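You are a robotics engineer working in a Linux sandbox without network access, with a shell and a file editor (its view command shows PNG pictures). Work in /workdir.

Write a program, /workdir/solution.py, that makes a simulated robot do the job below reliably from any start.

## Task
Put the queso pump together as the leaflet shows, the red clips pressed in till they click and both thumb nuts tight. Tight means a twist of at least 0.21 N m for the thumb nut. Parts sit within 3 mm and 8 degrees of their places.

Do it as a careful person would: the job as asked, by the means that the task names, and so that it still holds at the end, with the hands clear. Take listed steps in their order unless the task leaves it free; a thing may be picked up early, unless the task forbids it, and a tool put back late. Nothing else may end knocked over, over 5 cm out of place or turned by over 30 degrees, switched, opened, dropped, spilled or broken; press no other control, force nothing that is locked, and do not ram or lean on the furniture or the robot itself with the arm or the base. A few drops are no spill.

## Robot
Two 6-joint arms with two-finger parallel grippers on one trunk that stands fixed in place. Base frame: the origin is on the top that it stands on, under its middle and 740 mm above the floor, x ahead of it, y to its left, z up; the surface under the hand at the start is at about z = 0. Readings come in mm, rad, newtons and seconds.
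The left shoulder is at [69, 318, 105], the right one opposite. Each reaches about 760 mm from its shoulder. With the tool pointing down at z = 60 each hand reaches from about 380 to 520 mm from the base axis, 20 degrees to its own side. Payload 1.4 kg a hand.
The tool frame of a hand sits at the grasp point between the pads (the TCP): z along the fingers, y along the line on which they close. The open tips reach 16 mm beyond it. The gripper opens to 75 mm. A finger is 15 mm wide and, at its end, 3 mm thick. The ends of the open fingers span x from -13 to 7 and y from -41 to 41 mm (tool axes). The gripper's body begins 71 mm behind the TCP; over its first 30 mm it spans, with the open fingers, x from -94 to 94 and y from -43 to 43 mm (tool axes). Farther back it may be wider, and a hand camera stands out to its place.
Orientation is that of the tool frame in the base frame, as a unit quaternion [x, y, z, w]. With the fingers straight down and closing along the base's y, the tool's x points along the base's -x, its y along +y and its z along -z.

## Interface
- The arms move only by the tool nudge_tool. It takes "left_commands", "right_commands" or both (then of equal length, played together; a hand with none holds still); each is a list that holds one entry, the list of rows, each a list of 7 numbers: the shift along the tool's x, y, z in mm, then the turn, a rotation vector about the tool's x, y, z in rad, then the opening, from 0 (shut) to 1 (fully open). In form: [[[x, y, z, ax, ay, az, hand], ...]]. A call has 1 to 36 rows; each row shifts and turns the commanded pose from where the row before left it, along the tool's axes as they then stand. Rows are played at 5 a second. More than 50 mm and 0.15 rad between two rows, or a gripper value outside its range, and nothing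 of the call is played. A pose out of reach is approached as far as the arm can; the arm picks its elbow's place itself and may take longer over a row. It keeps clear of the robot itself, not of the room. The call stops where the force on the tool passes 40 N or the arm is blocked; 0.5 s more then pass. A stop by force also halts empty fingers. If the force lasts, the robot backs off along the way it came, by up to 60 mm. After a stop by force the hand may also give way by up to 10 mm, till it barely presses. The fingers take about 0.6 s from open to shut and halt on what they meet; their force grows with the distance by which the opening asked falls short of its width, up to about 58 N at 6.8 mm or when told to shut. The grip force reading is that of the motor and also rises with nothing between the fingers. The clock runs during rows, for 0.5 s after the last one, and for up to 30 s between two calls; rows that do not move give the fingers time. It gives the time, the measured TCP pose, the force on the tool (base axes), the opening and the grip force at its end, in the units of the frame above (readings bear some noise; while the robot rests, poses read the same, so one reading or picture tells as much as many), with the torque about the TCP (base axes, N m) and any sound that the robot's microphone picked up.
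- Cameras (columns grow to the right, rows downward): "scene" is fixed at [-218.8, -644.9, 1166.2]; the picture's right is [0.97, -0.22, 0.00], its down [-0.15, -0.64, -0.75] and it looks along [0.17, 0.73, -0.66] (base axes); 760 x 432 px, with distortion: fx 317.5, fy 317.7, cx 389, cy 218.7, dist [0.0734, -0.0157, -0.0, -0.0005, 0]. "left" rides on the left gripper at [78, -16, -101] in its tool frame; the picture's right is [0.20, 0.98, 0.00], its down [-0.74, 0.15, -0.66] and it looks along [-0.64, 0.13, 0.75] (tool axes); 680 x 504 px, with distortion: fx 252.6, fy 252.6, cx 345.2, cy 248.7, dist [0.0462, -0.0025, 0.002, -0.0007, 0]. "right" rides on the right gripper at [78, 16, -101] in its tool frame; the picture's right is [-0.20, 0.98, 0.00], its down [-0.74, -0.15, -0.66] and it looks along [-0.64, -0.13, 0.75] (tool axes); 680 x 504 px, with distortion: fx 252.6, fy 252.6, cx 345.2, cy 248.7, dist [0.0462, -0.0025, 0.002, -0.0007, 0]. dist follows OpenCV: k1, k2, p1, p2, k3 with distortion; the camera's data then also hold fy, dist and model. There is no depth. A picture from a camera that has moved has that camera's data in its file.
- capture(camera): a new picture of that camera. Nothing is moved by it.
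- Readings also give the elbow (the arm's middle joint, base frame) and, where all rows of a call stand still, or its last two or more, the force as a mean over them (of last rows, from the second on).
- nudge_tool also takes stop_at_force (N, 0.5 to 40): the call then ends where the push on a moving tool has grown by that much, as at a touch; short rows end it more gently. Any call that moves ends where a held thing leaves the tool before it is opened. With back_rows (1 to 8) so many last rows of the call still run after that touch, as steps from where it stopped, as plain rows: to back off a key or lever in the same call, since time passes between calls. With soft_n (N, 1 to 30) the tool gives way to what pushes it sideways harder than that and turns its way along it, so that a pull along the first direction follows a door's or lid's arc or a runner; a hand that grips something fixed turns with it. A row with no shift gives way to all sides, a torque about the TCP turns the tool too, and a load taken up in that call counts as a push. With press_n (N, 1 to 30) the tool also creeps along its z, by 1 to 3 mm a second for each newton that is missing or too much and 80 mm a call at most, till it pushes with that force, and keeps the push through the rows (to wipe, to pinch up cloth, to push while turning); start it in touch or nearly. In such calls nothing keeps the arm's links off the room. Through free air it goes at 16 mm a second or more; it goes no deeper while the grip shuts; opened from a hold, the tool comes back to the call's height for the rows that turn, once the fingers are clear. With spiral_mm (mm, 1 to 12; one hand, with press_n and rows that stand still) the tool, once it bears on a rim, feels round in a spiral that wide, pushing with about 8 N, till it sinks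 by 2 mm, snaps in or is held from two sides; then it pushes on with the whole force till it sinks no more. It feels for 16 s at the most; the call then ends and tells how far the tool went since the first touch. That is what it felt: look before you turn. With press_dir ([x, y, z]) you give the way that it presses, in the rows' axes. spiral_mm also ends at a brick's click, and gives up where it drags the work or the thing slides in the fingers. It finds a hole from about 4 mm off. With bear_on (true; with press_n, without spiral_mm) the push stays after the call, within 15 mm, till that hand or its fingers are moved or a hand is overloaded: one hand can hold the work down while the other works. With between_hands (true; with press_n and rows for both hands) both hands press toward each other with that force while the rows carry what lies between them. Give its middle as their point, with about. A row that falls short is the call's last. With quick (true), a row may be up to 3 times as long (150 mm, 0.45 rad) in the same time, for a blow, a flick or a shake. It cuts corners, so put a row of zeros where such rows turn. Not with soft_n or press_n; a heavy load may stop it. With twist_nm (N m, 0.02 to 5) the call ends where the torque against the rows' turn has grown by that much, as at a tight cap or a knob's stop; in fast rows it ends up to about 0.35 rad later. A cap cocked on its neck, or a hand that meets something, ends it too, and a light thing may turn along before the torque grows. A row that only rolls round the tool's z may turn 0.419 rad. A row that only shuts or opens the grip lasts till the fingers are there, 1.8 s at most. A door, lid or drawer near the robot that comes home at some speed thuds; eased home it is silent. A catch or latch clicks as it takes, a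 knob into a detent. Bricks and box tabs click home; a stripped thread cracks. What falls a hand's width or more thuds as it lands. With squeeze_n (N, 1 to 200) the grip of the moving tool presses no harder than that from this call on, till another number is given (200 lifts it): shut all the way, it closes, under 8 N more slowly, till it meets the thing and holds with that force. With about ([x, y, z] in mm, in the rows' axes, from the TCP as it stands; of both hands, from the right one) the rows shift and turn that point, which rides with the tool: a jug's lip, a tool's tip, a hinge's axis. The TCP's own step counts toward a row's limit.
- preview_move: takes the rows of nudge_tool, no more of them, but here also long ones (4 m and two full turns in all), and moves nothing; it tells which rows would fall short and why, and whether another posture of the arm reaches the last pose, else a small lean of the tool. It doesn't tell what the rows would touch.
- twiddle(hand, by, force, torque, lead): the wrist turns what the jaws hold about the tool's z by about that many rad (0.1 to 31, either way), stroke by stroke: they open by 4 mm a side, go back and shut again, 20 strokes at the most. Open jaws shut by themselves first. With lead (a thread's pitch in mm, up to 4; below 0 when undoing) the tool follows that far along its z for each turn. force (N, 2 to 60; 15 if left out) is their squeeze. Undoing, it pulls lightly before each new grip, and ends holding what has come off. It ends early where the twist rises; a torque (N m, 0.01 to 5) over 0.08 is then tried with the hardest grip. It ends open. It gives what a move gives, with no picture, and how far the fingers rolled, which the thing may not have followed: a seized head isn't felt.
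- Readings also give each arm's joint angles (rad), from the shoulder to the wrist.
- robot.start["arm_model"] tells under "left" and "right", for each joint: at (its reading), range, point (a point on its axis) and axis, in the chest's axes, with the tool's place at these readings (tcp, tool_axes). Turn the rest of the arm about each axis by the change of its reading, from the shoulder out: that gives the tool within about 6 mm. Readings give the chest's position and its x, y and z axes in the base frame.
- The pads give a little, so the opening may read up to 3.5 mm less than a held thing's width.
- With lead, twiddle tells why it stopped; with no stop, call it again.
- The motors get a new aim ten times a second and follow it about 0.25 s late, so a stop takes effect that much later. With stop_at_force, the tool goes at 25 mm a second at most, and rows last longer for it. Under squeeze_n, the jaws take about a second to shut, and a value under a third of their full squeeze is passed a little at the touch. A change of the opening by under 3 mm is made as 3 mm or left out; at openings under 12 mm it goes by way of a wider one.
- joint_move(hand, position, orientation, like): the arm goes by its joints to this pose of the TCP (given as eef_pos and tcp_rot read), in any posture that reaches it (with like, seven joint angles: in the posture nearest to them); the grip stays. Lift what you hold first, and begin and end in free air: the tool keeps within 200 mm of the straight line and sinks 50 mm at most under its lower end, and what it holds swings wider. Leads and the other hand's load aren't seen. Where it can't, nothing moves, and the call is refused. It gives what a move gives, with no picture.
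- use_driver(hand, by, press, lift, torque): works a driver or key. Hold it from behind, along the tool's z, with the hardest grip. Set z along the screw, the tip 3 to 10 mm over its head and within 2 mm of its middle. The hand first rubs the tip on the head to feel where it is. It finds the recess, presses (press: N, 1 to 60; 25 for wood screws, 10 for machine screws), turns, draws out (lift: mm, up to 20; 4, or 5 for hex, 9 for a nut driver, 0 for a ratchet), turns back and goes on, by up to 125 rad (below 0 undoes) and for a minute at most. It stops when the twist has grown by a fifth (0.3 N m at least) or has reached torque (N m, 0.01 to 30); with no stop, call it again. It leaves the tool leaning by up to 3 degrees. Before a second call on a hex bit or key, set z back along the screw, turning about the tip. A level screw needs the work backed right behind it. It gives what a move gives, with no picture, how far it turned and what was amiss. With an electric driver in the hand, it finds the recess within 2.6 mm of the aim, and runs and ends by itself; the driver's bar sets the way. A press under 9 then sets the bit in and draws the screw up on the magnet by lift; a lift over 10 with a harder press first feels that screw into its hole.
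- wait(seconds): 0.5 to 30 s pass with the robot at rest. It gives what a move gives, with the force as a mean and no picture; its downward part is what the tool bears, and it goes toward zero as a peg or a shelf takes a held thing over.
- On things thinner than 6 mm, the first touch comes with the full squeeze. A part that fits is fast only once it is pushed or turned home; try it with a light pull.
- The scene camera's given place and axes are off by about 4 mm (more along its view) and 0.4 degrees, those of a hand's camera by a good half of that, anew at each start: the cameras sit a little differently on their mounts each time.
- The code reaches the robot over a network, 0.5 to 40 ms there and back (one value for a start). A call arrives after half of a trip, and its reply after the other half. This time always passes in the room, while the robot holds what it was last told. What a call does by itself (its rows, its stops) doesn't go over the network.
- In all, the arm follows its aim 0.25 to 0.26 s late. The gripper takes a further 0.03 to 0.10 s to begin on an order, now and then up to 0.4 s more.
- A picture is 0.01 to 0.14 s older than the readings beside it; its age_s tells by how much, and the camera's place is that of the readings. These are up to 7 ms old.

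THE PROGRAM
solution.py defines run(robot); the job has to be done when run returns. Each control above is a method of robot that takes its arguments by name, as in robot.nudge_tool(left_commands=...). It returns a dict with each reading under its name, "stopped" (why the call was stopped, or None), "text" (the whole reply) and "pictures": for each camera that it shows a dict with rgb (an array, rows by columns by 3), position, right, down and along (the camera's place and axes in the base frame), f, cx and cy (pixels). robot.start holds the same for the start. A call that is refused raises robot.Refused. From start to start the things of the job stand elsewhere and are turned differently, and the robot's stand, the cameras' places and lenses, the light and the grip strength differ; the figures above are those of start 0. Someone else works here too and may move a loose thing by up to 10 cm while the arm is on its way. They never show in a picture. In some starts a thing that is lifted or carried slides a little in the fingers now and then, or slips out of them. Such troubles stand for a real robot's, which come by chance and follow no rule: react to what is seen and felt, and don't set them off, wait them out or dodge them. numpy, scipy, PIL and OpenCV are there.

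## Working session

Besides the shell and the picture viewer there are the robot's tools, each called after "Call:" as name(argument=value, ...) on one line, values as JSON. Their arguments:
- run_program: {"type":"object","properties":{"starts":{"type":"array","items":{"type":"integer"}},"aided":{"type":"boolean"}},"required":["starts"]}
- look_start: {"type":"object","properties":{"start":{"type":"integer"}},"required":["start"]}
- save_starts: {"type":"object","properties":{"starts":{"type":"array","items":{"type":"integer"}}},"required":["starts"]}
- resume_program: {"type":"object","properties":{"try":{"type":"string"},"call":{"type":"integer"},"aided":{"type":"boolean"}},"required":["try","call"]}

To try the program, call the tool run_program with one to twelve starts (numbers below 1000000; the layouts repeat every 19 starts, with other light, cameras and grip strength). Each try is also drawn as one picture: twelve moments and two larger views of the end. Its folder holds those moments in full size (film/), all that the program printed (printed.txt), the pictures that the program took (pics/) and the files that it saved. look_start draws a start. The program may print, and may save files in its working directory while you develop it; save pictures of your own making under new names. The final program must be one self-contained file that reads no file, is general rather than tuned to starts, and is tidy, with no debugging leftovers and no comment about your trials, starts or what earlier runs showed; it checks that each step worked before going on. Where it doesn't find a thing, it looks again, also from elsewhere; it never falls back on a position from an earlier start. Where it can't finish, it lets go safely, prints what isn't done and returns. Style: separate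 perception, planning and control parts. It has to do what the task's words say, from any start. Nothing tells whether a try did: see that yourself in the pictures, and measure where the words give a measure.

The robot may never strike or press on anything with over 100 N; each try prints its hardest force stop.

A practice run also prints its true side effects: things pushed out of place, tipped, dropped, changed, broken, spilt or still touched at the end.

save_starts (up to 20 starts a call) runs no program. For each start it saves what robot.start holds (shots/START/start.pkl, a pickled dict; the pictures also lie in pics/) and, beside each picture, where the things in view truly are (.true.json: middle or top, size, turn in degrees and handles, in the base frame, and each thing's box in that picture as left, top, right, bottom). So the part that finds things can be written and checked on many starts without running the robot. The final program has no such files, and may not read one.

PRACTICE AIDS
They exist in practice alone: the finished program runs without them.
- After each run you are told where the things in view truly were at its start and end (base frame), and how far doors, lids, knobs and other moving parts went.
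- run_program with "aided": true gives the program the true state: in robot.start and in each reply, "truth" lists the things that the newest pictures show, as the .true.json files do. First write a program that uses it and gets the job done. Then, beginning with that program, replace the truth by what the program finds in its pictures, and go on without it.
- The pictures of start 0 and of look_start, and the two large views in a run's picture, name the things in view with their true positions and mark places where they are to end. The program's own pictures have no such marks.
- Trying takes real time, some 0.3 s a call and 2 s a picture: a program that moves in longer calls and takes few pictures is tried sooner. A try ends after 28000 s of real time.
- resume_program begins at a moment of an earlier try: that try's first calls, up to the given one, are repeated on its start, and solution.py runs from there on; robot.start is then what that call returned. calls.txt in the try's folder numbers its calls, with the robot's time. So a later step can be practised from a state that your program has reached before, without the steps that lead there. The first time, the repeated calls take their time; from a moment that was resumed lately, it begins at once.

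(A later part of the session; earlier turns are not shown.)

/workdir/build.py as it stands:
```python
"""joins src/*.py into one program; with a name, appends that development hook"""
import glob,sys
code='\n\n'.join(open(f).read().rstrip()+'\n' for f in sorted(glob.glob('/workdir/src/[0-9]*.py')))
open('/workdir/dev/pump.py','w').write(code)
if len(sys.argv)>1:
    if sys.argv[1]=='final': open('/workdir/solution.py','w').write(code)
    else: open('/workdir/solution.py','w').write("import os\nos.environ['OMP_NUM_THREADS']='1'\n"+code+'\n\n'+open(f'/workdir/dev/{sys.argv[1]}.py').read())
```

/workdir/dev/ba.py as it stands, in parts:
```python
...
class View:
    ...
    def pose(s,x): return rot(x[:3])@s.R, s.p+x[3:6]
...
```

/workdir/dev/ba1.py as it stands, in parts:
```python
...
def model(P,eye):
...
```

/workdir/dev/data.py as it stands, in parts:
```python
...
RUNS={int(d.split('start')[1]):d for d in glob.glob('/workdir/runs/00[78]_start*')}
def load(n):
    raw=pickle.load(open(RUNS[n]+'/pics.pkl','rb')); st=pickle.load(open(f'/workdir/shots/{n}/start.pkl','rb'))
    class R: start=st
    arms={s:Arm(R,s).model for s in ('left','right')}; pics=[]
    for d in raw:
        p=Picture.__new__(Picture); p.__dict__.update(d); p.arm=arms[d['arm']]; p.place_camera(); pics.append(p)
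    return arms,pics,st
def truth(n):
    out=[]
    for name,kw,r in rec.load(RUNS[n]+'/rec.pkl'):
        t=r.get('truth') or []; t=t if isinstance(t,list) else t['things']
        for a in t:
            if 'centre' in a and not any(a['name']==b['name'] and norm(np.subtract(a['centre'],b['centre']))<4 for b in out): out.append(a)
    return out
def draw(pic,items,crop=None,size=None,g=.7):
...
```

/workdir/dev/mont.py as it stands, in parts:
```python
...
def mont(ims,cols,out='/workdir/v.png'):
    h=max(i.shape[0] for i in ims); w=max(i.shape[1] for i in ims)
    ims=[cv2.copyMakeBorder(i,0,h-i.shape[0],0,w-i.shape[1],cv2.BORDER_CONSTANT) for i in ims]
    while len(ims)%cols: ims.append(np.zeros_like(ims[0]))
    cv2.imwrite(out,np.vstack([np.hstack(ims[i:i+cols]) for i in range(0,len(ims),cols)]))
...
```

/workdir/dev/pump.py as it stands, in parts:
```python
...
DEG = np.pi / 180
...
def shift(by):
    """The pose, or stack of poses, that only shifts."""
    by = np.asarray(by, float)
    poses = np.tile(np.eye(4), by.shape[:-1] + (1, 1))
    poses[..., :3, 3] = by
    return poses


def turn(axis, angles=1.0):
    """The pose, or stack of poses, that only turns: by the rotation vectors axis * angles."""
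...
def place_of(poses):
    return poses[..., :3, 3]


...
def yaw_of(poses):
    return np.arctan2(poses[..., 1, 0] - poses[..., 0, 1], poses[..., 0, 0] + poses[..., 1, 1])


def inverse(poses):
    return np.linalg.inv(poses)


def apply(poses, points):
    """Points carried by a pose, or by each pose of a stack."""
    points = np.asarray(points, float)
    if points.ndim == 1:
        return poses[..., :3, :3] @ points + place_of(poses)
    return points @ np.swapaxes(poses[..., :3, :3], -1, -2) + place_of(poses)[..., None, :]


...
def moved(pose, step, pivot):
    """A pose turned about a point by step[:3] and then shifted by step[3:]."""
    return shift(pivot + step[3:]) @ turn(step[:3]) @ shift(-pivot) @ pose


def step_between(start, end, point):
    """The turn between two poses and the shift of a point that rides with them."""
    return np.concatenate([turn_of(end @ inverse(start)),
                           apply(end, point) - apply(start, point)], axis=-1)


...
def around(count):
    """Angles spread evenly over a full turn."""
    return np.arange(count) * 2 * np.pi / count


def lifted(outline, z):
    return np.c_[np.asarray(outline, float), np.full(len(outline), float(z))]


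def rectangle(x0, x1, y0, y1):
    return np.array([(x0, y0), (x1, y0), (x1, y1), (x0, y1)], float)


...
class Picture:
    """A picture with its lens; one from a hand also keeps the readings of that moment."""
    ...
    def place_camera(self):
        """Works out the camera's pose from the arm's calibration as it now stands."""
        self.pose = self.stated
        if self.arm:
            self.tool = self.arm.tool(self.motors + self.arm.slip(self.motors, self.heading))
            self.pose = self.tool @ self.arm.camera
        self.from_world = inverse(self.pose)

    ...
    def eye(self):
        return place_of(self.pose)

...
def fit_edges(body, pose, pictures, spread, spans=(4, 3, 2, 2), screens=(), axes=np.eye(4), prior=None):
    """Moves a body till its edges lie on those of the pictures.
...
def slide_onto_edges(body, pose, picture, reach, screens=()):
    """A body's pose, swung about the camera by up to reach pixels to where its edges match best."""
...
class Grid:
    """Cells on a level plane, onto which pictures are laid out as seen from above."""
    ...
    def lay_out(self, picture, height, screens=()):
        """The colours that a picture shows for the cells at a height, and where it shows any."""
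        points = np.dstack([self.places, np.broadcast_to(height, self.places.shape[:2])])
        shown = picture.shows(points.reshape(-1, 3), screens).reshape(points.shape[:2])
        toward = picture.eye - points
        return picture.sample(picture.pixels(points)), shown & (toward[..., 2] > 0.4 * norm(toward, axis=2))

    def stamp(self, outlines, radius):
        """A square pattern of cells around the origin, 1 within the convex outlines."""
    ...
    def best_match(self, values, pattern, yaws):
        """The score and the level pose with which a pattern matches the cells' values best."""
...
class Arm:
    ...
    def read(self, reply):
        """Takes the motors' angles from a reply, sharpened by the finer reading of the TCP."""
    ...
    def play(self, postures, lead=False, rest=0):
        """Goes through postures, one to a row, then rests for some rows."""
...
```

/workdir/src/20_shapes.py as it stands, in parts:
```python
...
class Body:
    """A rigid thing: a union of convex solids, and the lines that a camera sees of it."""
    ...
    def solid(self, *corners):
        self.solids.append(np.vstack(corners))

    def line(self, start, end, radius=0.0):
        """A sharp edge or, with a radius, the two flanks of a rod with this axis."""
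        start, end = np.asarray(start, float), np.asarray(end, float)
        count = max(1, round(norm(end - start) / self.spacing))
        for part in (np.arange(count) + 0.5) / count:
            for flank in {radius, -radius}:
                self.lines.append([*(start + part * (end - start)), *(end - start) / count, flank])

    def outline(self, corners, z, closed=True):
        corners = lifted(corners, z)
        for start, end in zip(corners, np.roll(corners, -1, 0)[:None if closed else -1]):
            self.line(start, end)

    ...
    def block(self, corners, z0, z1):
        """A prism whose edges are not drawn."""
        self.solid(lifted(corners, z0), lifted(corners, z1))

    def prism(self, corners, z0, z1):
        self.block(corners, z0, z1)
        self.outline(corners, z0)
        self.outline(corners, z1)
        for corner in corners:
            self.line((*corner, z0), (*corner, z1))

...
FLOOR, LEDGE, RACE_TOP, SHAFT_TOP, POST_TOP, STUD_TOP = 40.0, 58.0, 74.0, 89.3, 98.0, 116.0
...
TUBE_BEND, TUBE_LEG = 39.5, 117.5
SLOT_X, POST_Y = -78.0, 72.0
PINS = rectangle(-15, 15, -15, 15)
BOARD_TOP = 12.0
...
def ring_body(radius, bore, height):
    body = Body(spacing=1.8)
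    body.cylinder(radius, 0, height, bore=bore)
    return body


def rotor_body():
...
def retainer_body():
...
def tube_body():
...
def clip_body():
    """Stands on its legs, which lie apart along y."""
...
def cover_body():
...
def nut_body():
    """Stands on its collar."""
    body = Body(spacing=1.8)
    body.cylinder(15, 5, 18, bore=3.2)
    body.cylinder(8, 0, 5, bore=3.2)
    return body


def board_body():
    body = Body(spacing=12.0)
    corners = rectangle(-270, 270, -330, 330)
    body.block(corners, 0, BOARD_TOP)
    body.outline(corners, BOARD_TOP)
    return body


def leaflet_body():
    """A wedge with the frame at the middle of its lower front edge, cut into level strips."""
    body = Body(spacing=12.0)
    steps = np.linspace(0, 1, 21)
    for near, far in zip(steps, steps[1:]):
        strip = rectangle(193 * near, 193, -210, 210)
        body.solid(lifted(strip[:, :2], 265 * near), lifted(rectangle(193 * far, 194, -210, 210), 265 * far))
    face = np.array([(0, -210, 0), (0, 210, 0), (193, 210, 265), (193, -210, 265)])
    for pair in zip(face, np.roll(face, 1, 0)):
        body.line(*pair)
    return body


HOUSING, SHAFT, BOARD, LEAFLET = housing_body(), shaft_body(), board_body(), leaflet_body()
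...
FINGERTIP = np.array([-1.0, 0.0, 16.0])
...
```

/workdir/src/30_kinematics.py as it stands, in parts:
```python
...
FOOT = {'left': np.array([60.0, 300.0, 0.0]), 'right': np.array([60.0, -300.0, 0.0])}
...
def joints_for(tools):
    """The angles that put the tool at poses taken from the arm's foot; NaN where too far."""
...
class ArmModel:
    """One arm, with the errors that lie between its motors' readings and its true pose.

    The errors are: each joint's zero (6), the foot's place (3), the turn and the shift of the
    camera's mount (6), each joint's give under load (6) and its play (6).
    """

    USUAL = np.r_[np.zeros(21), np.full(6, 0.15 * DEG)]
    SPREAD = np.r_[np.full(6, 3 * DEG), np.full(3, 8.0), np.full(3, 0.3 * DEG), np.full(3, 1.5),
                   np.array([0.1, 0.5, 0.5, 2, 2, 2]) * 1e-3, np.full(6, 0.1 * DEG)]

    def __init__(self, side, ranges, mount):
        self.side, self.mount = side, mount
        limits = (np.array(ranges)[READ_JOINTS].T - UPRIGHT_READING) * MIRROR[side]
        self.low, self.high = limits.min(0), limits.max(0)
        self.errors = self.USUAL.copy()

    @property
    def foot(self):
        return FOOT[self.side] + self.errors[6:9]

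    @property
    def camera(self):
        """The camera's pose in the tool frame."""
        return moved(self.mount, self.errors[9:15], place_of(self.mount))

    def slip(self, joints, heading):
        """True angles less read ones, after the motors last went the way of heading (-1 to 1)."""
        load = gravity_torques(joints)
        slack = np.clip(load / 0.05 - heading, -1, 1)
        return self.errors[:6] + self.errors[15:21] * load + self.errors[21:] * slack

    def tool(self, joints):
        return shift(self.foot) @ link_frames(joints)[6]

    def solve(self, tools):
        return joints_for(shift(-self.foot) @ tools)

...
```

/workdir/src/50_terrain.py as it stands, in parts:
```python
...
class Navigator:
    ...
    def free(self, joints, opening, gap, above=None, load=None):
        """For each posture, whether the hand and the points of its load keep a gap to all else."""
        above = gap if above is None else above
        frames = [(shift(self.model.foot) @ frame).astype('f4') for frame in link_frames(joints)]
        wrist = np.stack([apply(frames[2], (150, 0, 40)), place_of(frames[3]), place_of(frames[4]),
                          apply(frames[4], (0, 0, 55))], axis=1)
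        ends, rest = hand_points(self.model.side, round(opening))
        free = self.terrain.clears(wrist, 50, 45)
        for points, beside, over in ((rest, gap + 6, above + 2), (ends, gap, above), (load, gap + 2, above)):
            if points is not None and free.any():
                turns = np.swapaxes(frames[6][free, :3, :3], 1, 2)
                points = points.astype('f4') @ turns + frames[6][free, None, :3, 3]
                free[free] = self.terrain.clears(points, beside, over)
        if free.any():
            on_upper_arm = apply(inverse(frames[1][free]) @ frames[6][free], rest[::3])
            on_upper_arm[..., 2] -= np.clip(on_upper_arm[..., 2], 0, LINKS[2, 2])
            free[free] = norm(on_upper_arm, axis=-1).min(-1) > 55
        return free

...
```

```bash
cd /workdir/src
python3 - <<'E'
s=open('30_kinematics.py').read()
s=s.replace('''    The errors are: each joint's zero (6), the foot's place (3), the turn and the shift of the
    camera's mount (6), each joint's give under load (6) and its play (6).
    """

    USUAL = np.r_[np.zeros(21), np.full(6, 0.15 * DEG)]
    SPREAD = np.r_[np.full(6, 3 * DEG), np.full(3, 8.0), np.full(3, 0.3 * DEG), np.full(3, 1.5),
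                   np.array([0.1, 0.5, 0.5, 2, 2, 2]) * 1e-3, np.full(6, 0.1 * DEG)]
''','''    The errors come six at a time: the joints' zeros, the turn and shift of the arm's foot,
    those of the camera's mount, the joints' give in rad per N m, and their play.
    """

    GIVE = np.array([0, 0.6, 0.5, 4, 3, 3]) * 1e-3
    PLAY = np.array([0.15, 0.15, 0.15, 0.15, 0.11, 0.07]) * DEG
    USUAL = np.r_[np.zeros(18), GIVE, PLAY]
    SPREAD = np.r_[np.array([1, 1, 1, 3, 3, 3, 1, 1, 0.1]) * DEG, 12, 6, 5,
                   np.full(3, 0.3 * DEG), np.full(3, 2.0), GIVE / 2 + 1e-5, PLAY / 2]
''').replace('''        return FOOT[self.side] + self.errors[6:9]
''','''        return shift(FOOT[self.side] + self.errors[9:12]) @ turn(self.errors[6:9])
''').replace("self.errors[9:15], place_of","self.errors[12:18], place_of").replace("self.errors[15:21] * load + self.errors[21:] * slack","self.errors[18:24] * load + self.errors[24:] * slack").replace("shift(self.foot) @ link_frames","self.foot @ link_frames").replace("joints_for(shift(-self.foot) @ tools)","joints_for(inverse(self.foot) @ tools)")
open('30_kinematics.py','w').write(s)
s=open('50_terrain.py').read().replace("(shift(self.model.foot) @ frame)","(self.model.foot @ frame)"); open('50_terrain.py','w').write(s)
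E
cat > 25_parts.py <<'E'
# ----------------------------------------------------------------------------------------------
# The pump's parts: how each can lie, where it is held and where it goes
# ----------------------------------------------------------------------------------------------

DOWN = turn(Y, np.pi)


@dataclass
class Grasp:
    """A pose of the tool in a part's frame, the width held and what it costs to choose it."""
    pose: np.ndarray
    width: float
    cost: float


def grasps(spot, width, leans, beyond, yaw=0.0, cost=0.0):
    """Grasps whose fingers close on a spot along y, turned by yaw, and lean about that line.

    The fingertips reach past the spot by one of the lengths in beyond, the first being best.
    """
    return [Grasp(shift(spot) @ turn(Z, yaw * DEG) @ turn(Y, lean * DEG) @ DOWN @ shift(reach * Z - FINGERTIP),
                  width, cost + 0.25 * rank)
            for lean in leans for rank, reach in enumerate(beyond)]


@dataclass(eq=False)
class Kind:
    """A kind of part.  Its frame lies at the middle of its underside as it is put in."""
    name: str
    colour: str
    body: Body
    seats: np.ndarray                # its poses in the housing's frame
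    entry: float                     # how far above its seat it first meets what guides it
    grasps: list
    alike: int = 1                   # in how many turns about its z it is the same; 0: in all
    reversible: bool = False         # whether it may go in either way up
    rests: tuple = (np.eye(4),)      # the ways in which it can lie on a level top
    squeeze: float = 30.0

    @cached_property
    def symmetries(self):
        turns = turn(Z, around(self.alike or 24))
        over = shift(self.body.middle) @ turn(Y, np.pi) @ shift(-self.body.middle)
        return np.vstack([turns, over @ turns]) if self.reversible else turns

    @cached_property
    def skin(self):
        return self.body.skin(6.0)

    def laid(self, turns, centre, height):
        """Poses with these turns, the part's middle over a centre and its lowest point at a height."""
        poses = turns @ shift(-self.body.middle)
        lowest = apply(poses, self.body.corners)[..., 2].min(-1)
        return shift(np.multiply.outer(height - lowest, Z) + (*centre[:2], 0)) @ poses

    def lying(self, step):
        """All the turns in which the part can rest, a step of yaw apart."""
        turns = []
        for rest in self.rests:
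            alike = self.alike if abs(rest[2, 2]) > 0.5 else 2 if self.reversible else 1
            turns.append(turn(Z, np.arange(0, 2 * np.pi / alike - 1e-6, step) if alike else np.zeros(1)) @ rest)
        return np.vstack(turns)

    def tidied(self, pose):
        """The same pose, with a round part spun so that its y is level."""
        if self.alike or abs(pose[2, 2]) > 0.9995:
            return pose
        return pose @ turn(Z, np.arctan2(-pose[2, 1], -pose[2, 0]))


def seats_at(height, places=((0, 0),)):
    return shift(lifted(places, height))


ON_SIDE, UPSIDE_DOWN = turn(Y, np.pi / 2), turn(Y, np.pi)
SLIGHT, ALL_ROUND = range(-40, 41, 10), range(-180, 180, 10)

BUSH = Kind('bush', 'bronze', ring_body(17.5, 8.3, 9), seats_at(FLOOR), SHAFT_TOP - FLOOR,
            grasps((0, 0, 4.5), 35, SLIGHT, (3, 1.5, 0, -1.5)), alike=0, reversible=True)
ROTOR = Kind('rotor', 'black', rotor_body(), seats_at(49), SHAFT_TOP - 49,
             grasps((0, 0, 23), 48, SLIGHT, (6, 2), yaw=45), alike=4)
ROLLER = Kind('roller', 'white', ring_body(9.7, 3.25, 20), seats_at(53, PINS), 30,
              grasps((0, 0, 13), 19.4, range(-140, 141, 10), (4.5, 2.5)), alike=0, reversible=True,
              rests=(np.eye(4), ON_SIDE))
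RETAINER = Kind('retainer', 'blue', retainer_body(), seats_at(73), SHAFT_TOP - 73,
                [grasp for yaw in range(0, 90, 15) for grasp in grasps((0, 0, 15), 23, SLIGHT, (4,), yaw)], alike=4)
TUBE = Kind('tube', 'yellow', tube_body(), seats_at(LEDGE), RACE_TOP - LEDGE,
            [grasp for y in (TUBE_BEND, -TUBE_BEND) for yaw in (0, 180) for x in (-108, -111)
             for grasp in grasps((x, y, 7), 14, SLIGHT, (4.5, 3), yaw)])
CLIP = Kind('clip', 'red', clip_body(), seats_at(LEDGE, [(SLOT_X, TUBE_BEND), (SLOT_X, -TUBE_BEND)]), RACE_TOP - LEDGE,
            grasps((0, 0, 27), 32, ALL_ROUND, (4, 2)) + grasps((0, 0, 27), 12, ALL_ROUND, (4,), yaw=90), alike=2,
            rests=(np.eye(4), ON_SIDE, UPSIDE_DOWN, turn(X, np.pi / 2)))
COVER = Kind('cover', 'black', cover_body(), seats_at(RACE_TOP), STUD_TOP - POST_TOP,
             [grasp for yaw, width in ((0, 46.8), (90, 10.8), (180, 46.8), (270, 10.8))
              for grasp in grasps((0, 0, 38), width, SLIGHT, (5,), yaw)], squeeze=45.0)
NUT = Kind('nut', 'black', nut_body(), seats_at(POST_TOP + 4, [(0, POST_Y), (0, -POST_Y)]), STUD_TOP - POST_TOP - 4,
           grasps((0, 0, 11.5), 30, ALL_ROUND, (4.5, 2.5)), alike=0, rests=(np.eye(4), ON_SIDE, UPSIDE_DOWN))
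STEPS = (BUSH, ROTOR, ROLLER, RETAINER, TUBE, CLIP, COVER, NUT)
E
sed -i '/^DOWN = turn(Y, np.pi)$/d' 30_kinematics.py
cat > 42_housing.py <<'E'
# ----------------------------------------------------------------------------------------------
# Perception: the board and the housing, and the arms' calibration on them
# ----------------------------------------------------------------------------------------------

FREE = (0.15, 0.15, 0.15, 30, 30, 30)
LEVEL = (1e-3, 1e-3, 0.2, 30, 30, 0.1)
FIXED = (1e-3, 1e-3, 1e-3, 0.1, 0.1, 0.1)
WORK_AREA = ((30, -560), (560, 780))


def is_brown(colours):
    red, green, blue = np.moveaxis(colours + 4, -1, 0)
    return (red > 1.3 * blue) & (red > 1.14 * green) & (red < 1.7 * green) & (green > 1.08 * blue)


def search_board(pictures):
    """The board's pose, from where brown gives way to other colours; None if nowhere."""
    grid = Grid(np.subtract(WORK_AREA[0], (0, 60)), WORK_AREA[1], 4.0)
    votes, views = 0.0, 0.5
    for picture in pictures:
        colours, shown = grid.lay_out(picture, BOARD_TOP)
        votes, views = votes + np.where(is_brown(colours), 1, -1) * shown, views + shown
    rims = [grid.stamp([rectangle(-out, 330, -330 - out, 330 + out)], 490) for out in (-30, 0, 30)]
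    pattern = 2 * rims[1] - rims[0] - rims[2]
    score, near_edge = grid.best_match((votes / views).astype('f4'), pattern, np.arange(-14, 15) * DEG)
    return near_edge @ shift(270 * X) if score > 0.15 * np.abs(pattern).sum() else None


def sight(body, guess, picture, reach, screens=()):
    """A large body's fit in one picture near a guessed pose, or None if it doesn't show clearly."""
    start = slide_onto_edges(body, guess, picture, reach, screens) if reach else guess
    spans = (8, 6, 4, 3, 2, 2) if reach > 12 else (4, 3, 2, 2)
    fit = fit_edges(body, start, [picture], FREE if reach else np.divide(FREE, 10), spans, screens)
    return fit if fit.support > 0.6 and fit.length > 350 else None


def search_housing(pictures, board):
    """Looks all over the board for the bright rim of the race; gives the best picture and fit."""
    grid = Grid(place_of(board)[:2] - (330, 380), place_of(board)[:2] + (130, 380), 3.0)
    rim = grid.stamp([solid[:, :2] for solid in HOUSING.solids if solid[:, 2].max() == RACE_TOP], 125)
    rim = cv2.GaussianBlur(rim, (0, 0), 0.7) - cv2.GaussianBlur(rim, (0, 0), 2.5)
    matches = []
    for picture in pictures:
        colours, shown = grid.lay_out(picture, BOARD_TOP + RACE_TOP)
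        light = np.log(colours[..., 2] + 10)
        ridges = np.clip((light - cv2.GaussianBlur(light, (0, 0), 3)) / 0.2, -1, 1) * shown
        matches.append((*grid.best_match(ridges.astype('f4'), rim, around(60)), picture))
    matches.sort(key=lambda match: -match[0])
    found = [(picture, sight(HOUSING, shift(BOARD_TOP * Z) @ pose, picture, 14)) for _, pose, picture in matches[:6]]
    found = [(picture, fit) for picture, fit in found if fit and fit.support > 0.75]
    return max(found, key=lambda pair: pair[1].support * pair[1].length ** 0.2, default=(None, None))


class Calibration:
    """Fits an arm's errors, and the poses of some landmarks, to that arm's sightings of them."""

    UNEXPLAINED = np.diag(np.r_[np.full(3, 0.09 * DEG), np.full(3, 0.3)] ** 2)

    def __init__(self, arm):
        self.arm = arm
        self.poses, self.guesses, self.spreads = {}, {}, {}
        self.sightings = []

    def landmark(self, body, pose, spread):
        self.poses[body], self.guesses[body], self.spreads[body] = pose, pose, spread

    def add(self, body, picture, fit):
        to_camera = np.kron(np.eye(2), picture.from_world[:3, :3])
        doubt = to_camera @ np.linalg.inv(fit.information + 1e-4 * np.eye(6)) @ to_camera.T
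        point = apply(inverse(fit.pose) @ picture.pose, 200 * Z)
        lever = np.eye(6)
        lever[3:, :3] = np.cross(np.eye(3), (picture.from_world @ fit.pose)[:3, :3] @ (point - body.middle)).T
        whiten = np.linalg.cholesky(np.linalg.inv(4 * lever @ doubt @ lever.T + self.UNEXPLAINED)).T
        self.sightings.append((body, picture, picture.from_world @ fit.pose, point, whiten))

    def misses(self, unknowns):
        """What the sightings leave unexplained with these errors and steps of the landmarks."""
        self.arm.errors, steps = np.split(unknowns, [len(self.arm.USUAL)])
        for (body, guess), step in zip(self.guesses.items(), steps.reshape(-1, 6)):
            self.poses[body] = moved(guess, step, place_of(guess))
        bodies, pictures, seen, points, whiten = zip(*self.sightings)
        motors, headings = np.array([p.motors for p in pictures]), np.array([p.heading for p in pictures])
        cameras = self.arm.tool(motors + self.arm.slip(motors, headings)) @ self.arm.camera
        expected = inverse(cameras) @ np.array([self.poses[body] for body in bodies])
        misses = step_between(seen @ shift(points), expected @ shift(points), np.zeros(3))
        return (np.array(whiten) @ misses[..., None])[..., 0]

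    def solve(self):
        steps = [step_between(guess, self.poses[body], np.zeros(3)) for body, guess in self.guesses.items()]
        unknowns = np.concatenate([self.arm.errors, *steps])
        usual = np.r_[self.arm.USUAL, np.zeros(6 * len(steps))]
        spread = np.concatenate([self.arm.SPREAD, *self.spreads.values()])
        for attempt in range(3):
            misses = self.misses(unknowns)
            trust = 1 / np.sqrt(1 + np.sum(misses ** 2, 1, keepdims=True) / 16) if attempt else 1.0
            rates = np.array([(trust * (self.misses(unknowns + 1e-3 * probe) - misses) / 1e-3).ravel()
                              for probe in np.diag(spread)]).T
            pull = rates.T @ (trust * misses).ravel() + (unknowns - usual) / spread
            unknowns = unknowns - spread * np.linalg.solve(rates.T @ rates + np.eye(len(spread)), pull)
        self.misses(unknowns)

    def pictures_of(self, wanted):
        return [picture for body, picture, *_ in self.sightings if body is wanted]

    def use_housing(self, pictures):
        """Adds each picture that shows the housing, those nearest to a known posture first."""
        waiting = [picture for picture in pictures if picture not in self.pictures_of(HOUSING)]
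        while waiting:
            known = np.array([picture.motors for picture in self.pictures_of(HOUSING)])
            picture = min(waiting, key=lambda other: norm(known - other.motors, axis=1).min())
            waiting.remove(picture)
            picture.place_camera()
            fit = sight(HOUSING, self.poses[HOUSING], picture, 30 if len(known) < 6 else 12)
            if fit:
                self.add(HOUSING, picture, fit)
                self.solve()
        for picture in pictures:
            picture.place_camera()

    def use_board(self, pictures, screens):
        """Adds the board's edges as each picture shows them."""
        self.sightings = [sighting for sighting in self.sightings if sighting[0] is not BOARD]
        for picture in pictures:
            fit = sight(BOARD, self.poses[BOARD], picture, 0, screens)
            if fit:
                self.add(BOARD, picture, fit)
        self.solve()
        for picture in pictures:
            picture.place_camera()
E
python3 - <<'E'
s=open('/workdir/src/20_shapes.py').read()
s=s.replace("""    corners = rectangle(-270, 270, -330, 330)
    body.block(corners, 0, BOARD_TOP)
    body.outline(corners, BOARD_TOP)
""","""    body.prism(rectangle(-270, 270, -330, 330), 0, BOARD_TOP)
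""")
s=s.replace('''def leaflet_body():
    """A wedge with the frame at the middle of its lower front edge, cut into level strips."""
    body = Body(spacing=12.0)
    steps = np.linspace(0, 1, 21)
    for near, far in zip(steps, steps[1:]):
        strip = rectangle(193 * near, 193, -210, 210)
        body.solid(lifted(strip[:, :2], 265 * near), lifted(rectangle(193 * far, 194, -210, 210), 265 * far))
    face = np.array([(0, -210, 0), (0, 210, 0), (193, 210, 265), (193, -210, 265)])
''','''def leaflet_body():
    """The leaflet on its stand: a wedge with the frame at the middle of its lower front edge."""
    body = Body(spacing=12.0)
    face = np.array([(0, -210, 0), (0, 210, 0), (193, 210, 265), (193, -210, 265)])
    body.solid(face, face * (1, 1, 0))
''')
open('/workdir/src/20_shapes.py','w').write(s)
E
cd ..; python3 build.py
cat > dev/t_cal.py <<'E'
from data import *
ims=[]
for n in sorted(RUNS):
    arms,pics,st=load(n); t=time.time(); H=None
    B=search_board([Picture(st['pictures']['scene'])]); B0=B; tr=truth(n); bt=[t for t in tr if 'board' in t['name']][0]
    for side in sorted(arms,key=lambda s:abs(FOOT[s][1]-B[1,3])):
        ps=[p for p in pics if p.arm.side==side]
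        if not ps: continue
        c=Calibration(arms[side])
        pic,fit=search_housing([p for p in ps if p.tag=='fan'],B)
        if pic is None: print(n,side,'NOT FOUND'); pic,fit=search_housing([p for p in ps if p.tag!='fan'],B)
        if H is None: c.landmark(HOUSING,shift((*place_of(fit.pose)[:2],12))@turn(Z,yaw_of(fit.pose)),LEVEL)
        else: c.landmark(HOUSING,H,FIXED)
        c.add(HOUSING,pic,fit); c.solve(); c.use_housing(ps); e0=arms[side].errors.copy()
        if H is None:
            B=search_board(ps); L=B@shift((71,0,12)); sc=[(HOUSING,c.poses[HOUSING]),(LEAFLET,L)]; B1=B
            f=fit_edges(BOARD,B,ps,LEVEL,(6,4,3,2),sc); B=f.pose; c.landmark(BOARD,B,LEVEL)
            if (np.abs(apply(inverse(B)@c.poses[HOUSING],HOUSING.corners))[:,:2]>(270,330)).any(): c.spreads[HOUSING]=(.03,.03,.2,30,30,3)
        else: c.landmark(BOARD,B,FIXED)
        for k in range(2): c.use_board(ps,sc)
        H=c.poses[HOUSING]; B=c.poses[BOARD]; e=arms[side].errors
        fl=fit_edges(LEAFLET,B@shift((71,0,12)),ps,LEVEL,(8,5,3,2),sc[:1])
        m=c.misses(np.r_[e,np.concatenate([step_between(g,c.poses[b],np.zeros(3)) for b,g in c.guesses.items()])]); ih=len(c.pictures_of(HOUSING))
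        print(n,side,ih,len(m)-ih,f'{f.support:.2f}','H',place_of(H),H[:2,2]/DEG,'B',place_of(B0)[:2]-bt['centre'][:2],place_of(B1)[:2]-place_of(B)[:2],place_of(B)[:2]-bt['centre'][:2],'tilt',e0[6:8]/DEG,e[6:8]/DEG,'chi',norm(m[:ih],axis=1).mean().round(1),norm(m[ih:],axis=1).mean().round(1),'L',place_of(inverse(B)@fl.pose)[:2],f'{fl.support:.2f} {time.time()-t:.1f}s')
    pickle.dump((H,B,fl.pose,{s:arms[s].errors for s in arms}),open(f'/tmp/cal{n}.pkl','wb'))
    if n in (0,): ims+=[draw(p,[(BOARD,B),(HOUSING,H),(LEAFLET,fl.pose)]) for p in pics[1:10:4]]
mont(ims,3)
E
cd dev; OMP_NUM_THREADS=1 python3 t_cal.py
```

```text
0 left 14 18 0.76 H [342.58 352.33  12.12] [-0.02  0.02] B [ -8. -14.] [ 1.04 -4.79] [6.96 2.79] tilt [-0.02 -0.59] [-0.06 -0.6 ] chi 2.5 2.7 L [75.19  0.68] 0.69 6.0s
1 right 14 14 0.83 H [334.97 -47.54  12.15] [-0.03  0.01] B [-16.   2.] [ 0.04 -1.57] [-0.04  3.57] tilt [-0.19 -0.99] [-0.27 -0.94] chi 1.5 1.8 L [74.14 -0.98] 0.61 5.6s
1 left 14 13 0.83 H [334.96 -47.5   12.25] [-0.05  0.03] B [-16.   2.] [ 0.03 -1.53] [-0.03  3.53] tilt [ 0.07 -0.82] [ 0.1 -0.8] chi 1.5 2.6 L [74.05 -0.77] 0.63 9.6s
2 left 15 17 0.69 H [281.65 281.19  12.09] [-0.04 -0.01] B [-20. -22.] [ 2.3  -2.52] [-6.3   0.52] tilt [ 0.18 -1.06] [ 0.19 -1.14] chi 2.1 2.6 L [74.48 -1.87] 0.65 6.0s
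3 left 14 17 0.76 H [313.3  361.33  12.11] [-0.03  0.02] B [-49.9  -21.86] [1.06 0.79] [-5.43  7.34] tilt [-0.31 -1.24] [-0.35 -1.25] chi 2.3 2.6 L [74.24 -0.69] 0.65 5.4s
4 left 14 18 0.79 H [334.63 351.06  12.15] [ 0. -0.] B [ -8. -18.] [ 1.05 -3.26] [-1.05  1.26] tilt [-0.08 -0.83] [-0.07 -0.78] chi 1.9 2.5 L [75.02  2.07] 0.68 5.8s
5 right NOT FOUND
5 right 14 16 0.71 H [324.43 -50.63  12.16] [-0.03 -0.  ] B [-16. -14.] [ 2.26 -1.1 ] [-10.26  -0.9 ] tilt [-0.07 -1.09] [-0.1  -1.09] chi 1.6 1.9 L [73.83 -1.29] 0.65 7.2s
5 left 14 14 0.71 H [324.48 -50.56  12.28] [-0.05  0.02] B [-16. -14.] [ 2.31 -1.03] [-10.31  -0.97] tilt [ 0.18 -0.84] [ 0.25 -0.8 ] chi 2.0 2.4 L [74.01 -0.61] 0.64 10.9s
6 left 14 17 0.70 H [292.29 341.27  12.13] [-0.04  0.02] B [ 8. 22.] [ 2.81 -1.67] [-10.81  -0.33] tilt [ 0.09 -0.56] [ 0.07 -0.67] chi 2.7 2.8 L [75.17  0.57] 0.71 5.7s
7 right NOT FOUND
7 right 13 15 0.83 H [356.21 -49.3   12.08] [-0.03 -0.02] B [ -8. -14.] [-0.95 -3.1 ] [20.95  1.1 ] tilt [-0.39 -0.59] [-0.42 -0.54] chi 2.3 2.7 L [74.25 -1.17] 0.63 7.1s
7 left 13 13 0.83 H [356.24 -49.25  12.22] [-0.08 -0.01] B [ -8. -14.] [-0.92 -3.05] [20.92  1.05] tilt [ 0.08 -0.6 ] [ 0.14 -0.61] chi 1.5 2.1 L [74.91 -1.81] 0.65 10.9s
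8 left 14 18 0.81 H [349.31 341.64  12.15] [-0.04  0.01] B [-8. -6.] [ 1.99 -4.64] [ 13.97 -10.08] tilt [ 0.26 -0.72] [ 0.26 -0.75] chi 2.4 2.5 L [74.72  0.59] 0.65 5.4s
9 left 14 17 0.70 H [328.89 348.12  12.14] [-0.04  0.01] B [ 0. -6.] [ 1.57 -3.32] [-5.57 -2.68] tilt [-0.07 -0.42] [-0.07 -0.51] chi 1.8 2.8 L [74.79  0.64] 0.66 5.9s
10 left 15 19 0.78 H [324.82 354.25  12.18] [-0.06  0.01] B [-15.37   9.13] [2.19 0.08] [-1.56 -2.95] tilt [ 0.01 -0.97] [-0.03 -0.99] chi 1.8 2.3 L [75.53  0.14] 0.69 5.7s
12 right 14 16 0.83 H [335.38 -55.79  12.17] [-0.04  0.03] B [-4. -6.] [0.   0.47] [-0.   -6.47] tilt [-0.03 -0.83] [-0.1  -0.82] chi 1.4 1.7 L [74.56 -1.28] 0.65 5.3s
12 left 13 12 0.83 H [335.38 -55.76  12.3 ] [-0.06  0.06] B [-4. -6.] [0.01 0.5 ] [-0.01 -6.5 ] tilt [-0.03 -0.95] [-0.03 -0.95] chi 1.7 2.7 L [75.01 -1.87] 0.63 9.1s
16 left NOT FOUNDTraceback (most recent call last):
  File "/workdir/dev/t_cal.py", line 12, in <module>
    if H is None: c.landmark(HOUSING,shift((*place_of(fit.pose)[:2],12))@turn(Z,yaw_of(fit.pose)),LEVEL)
                                                      ^^^^^^^^
AttributeError: 'NoneType' object has no attribute 'pose'
```

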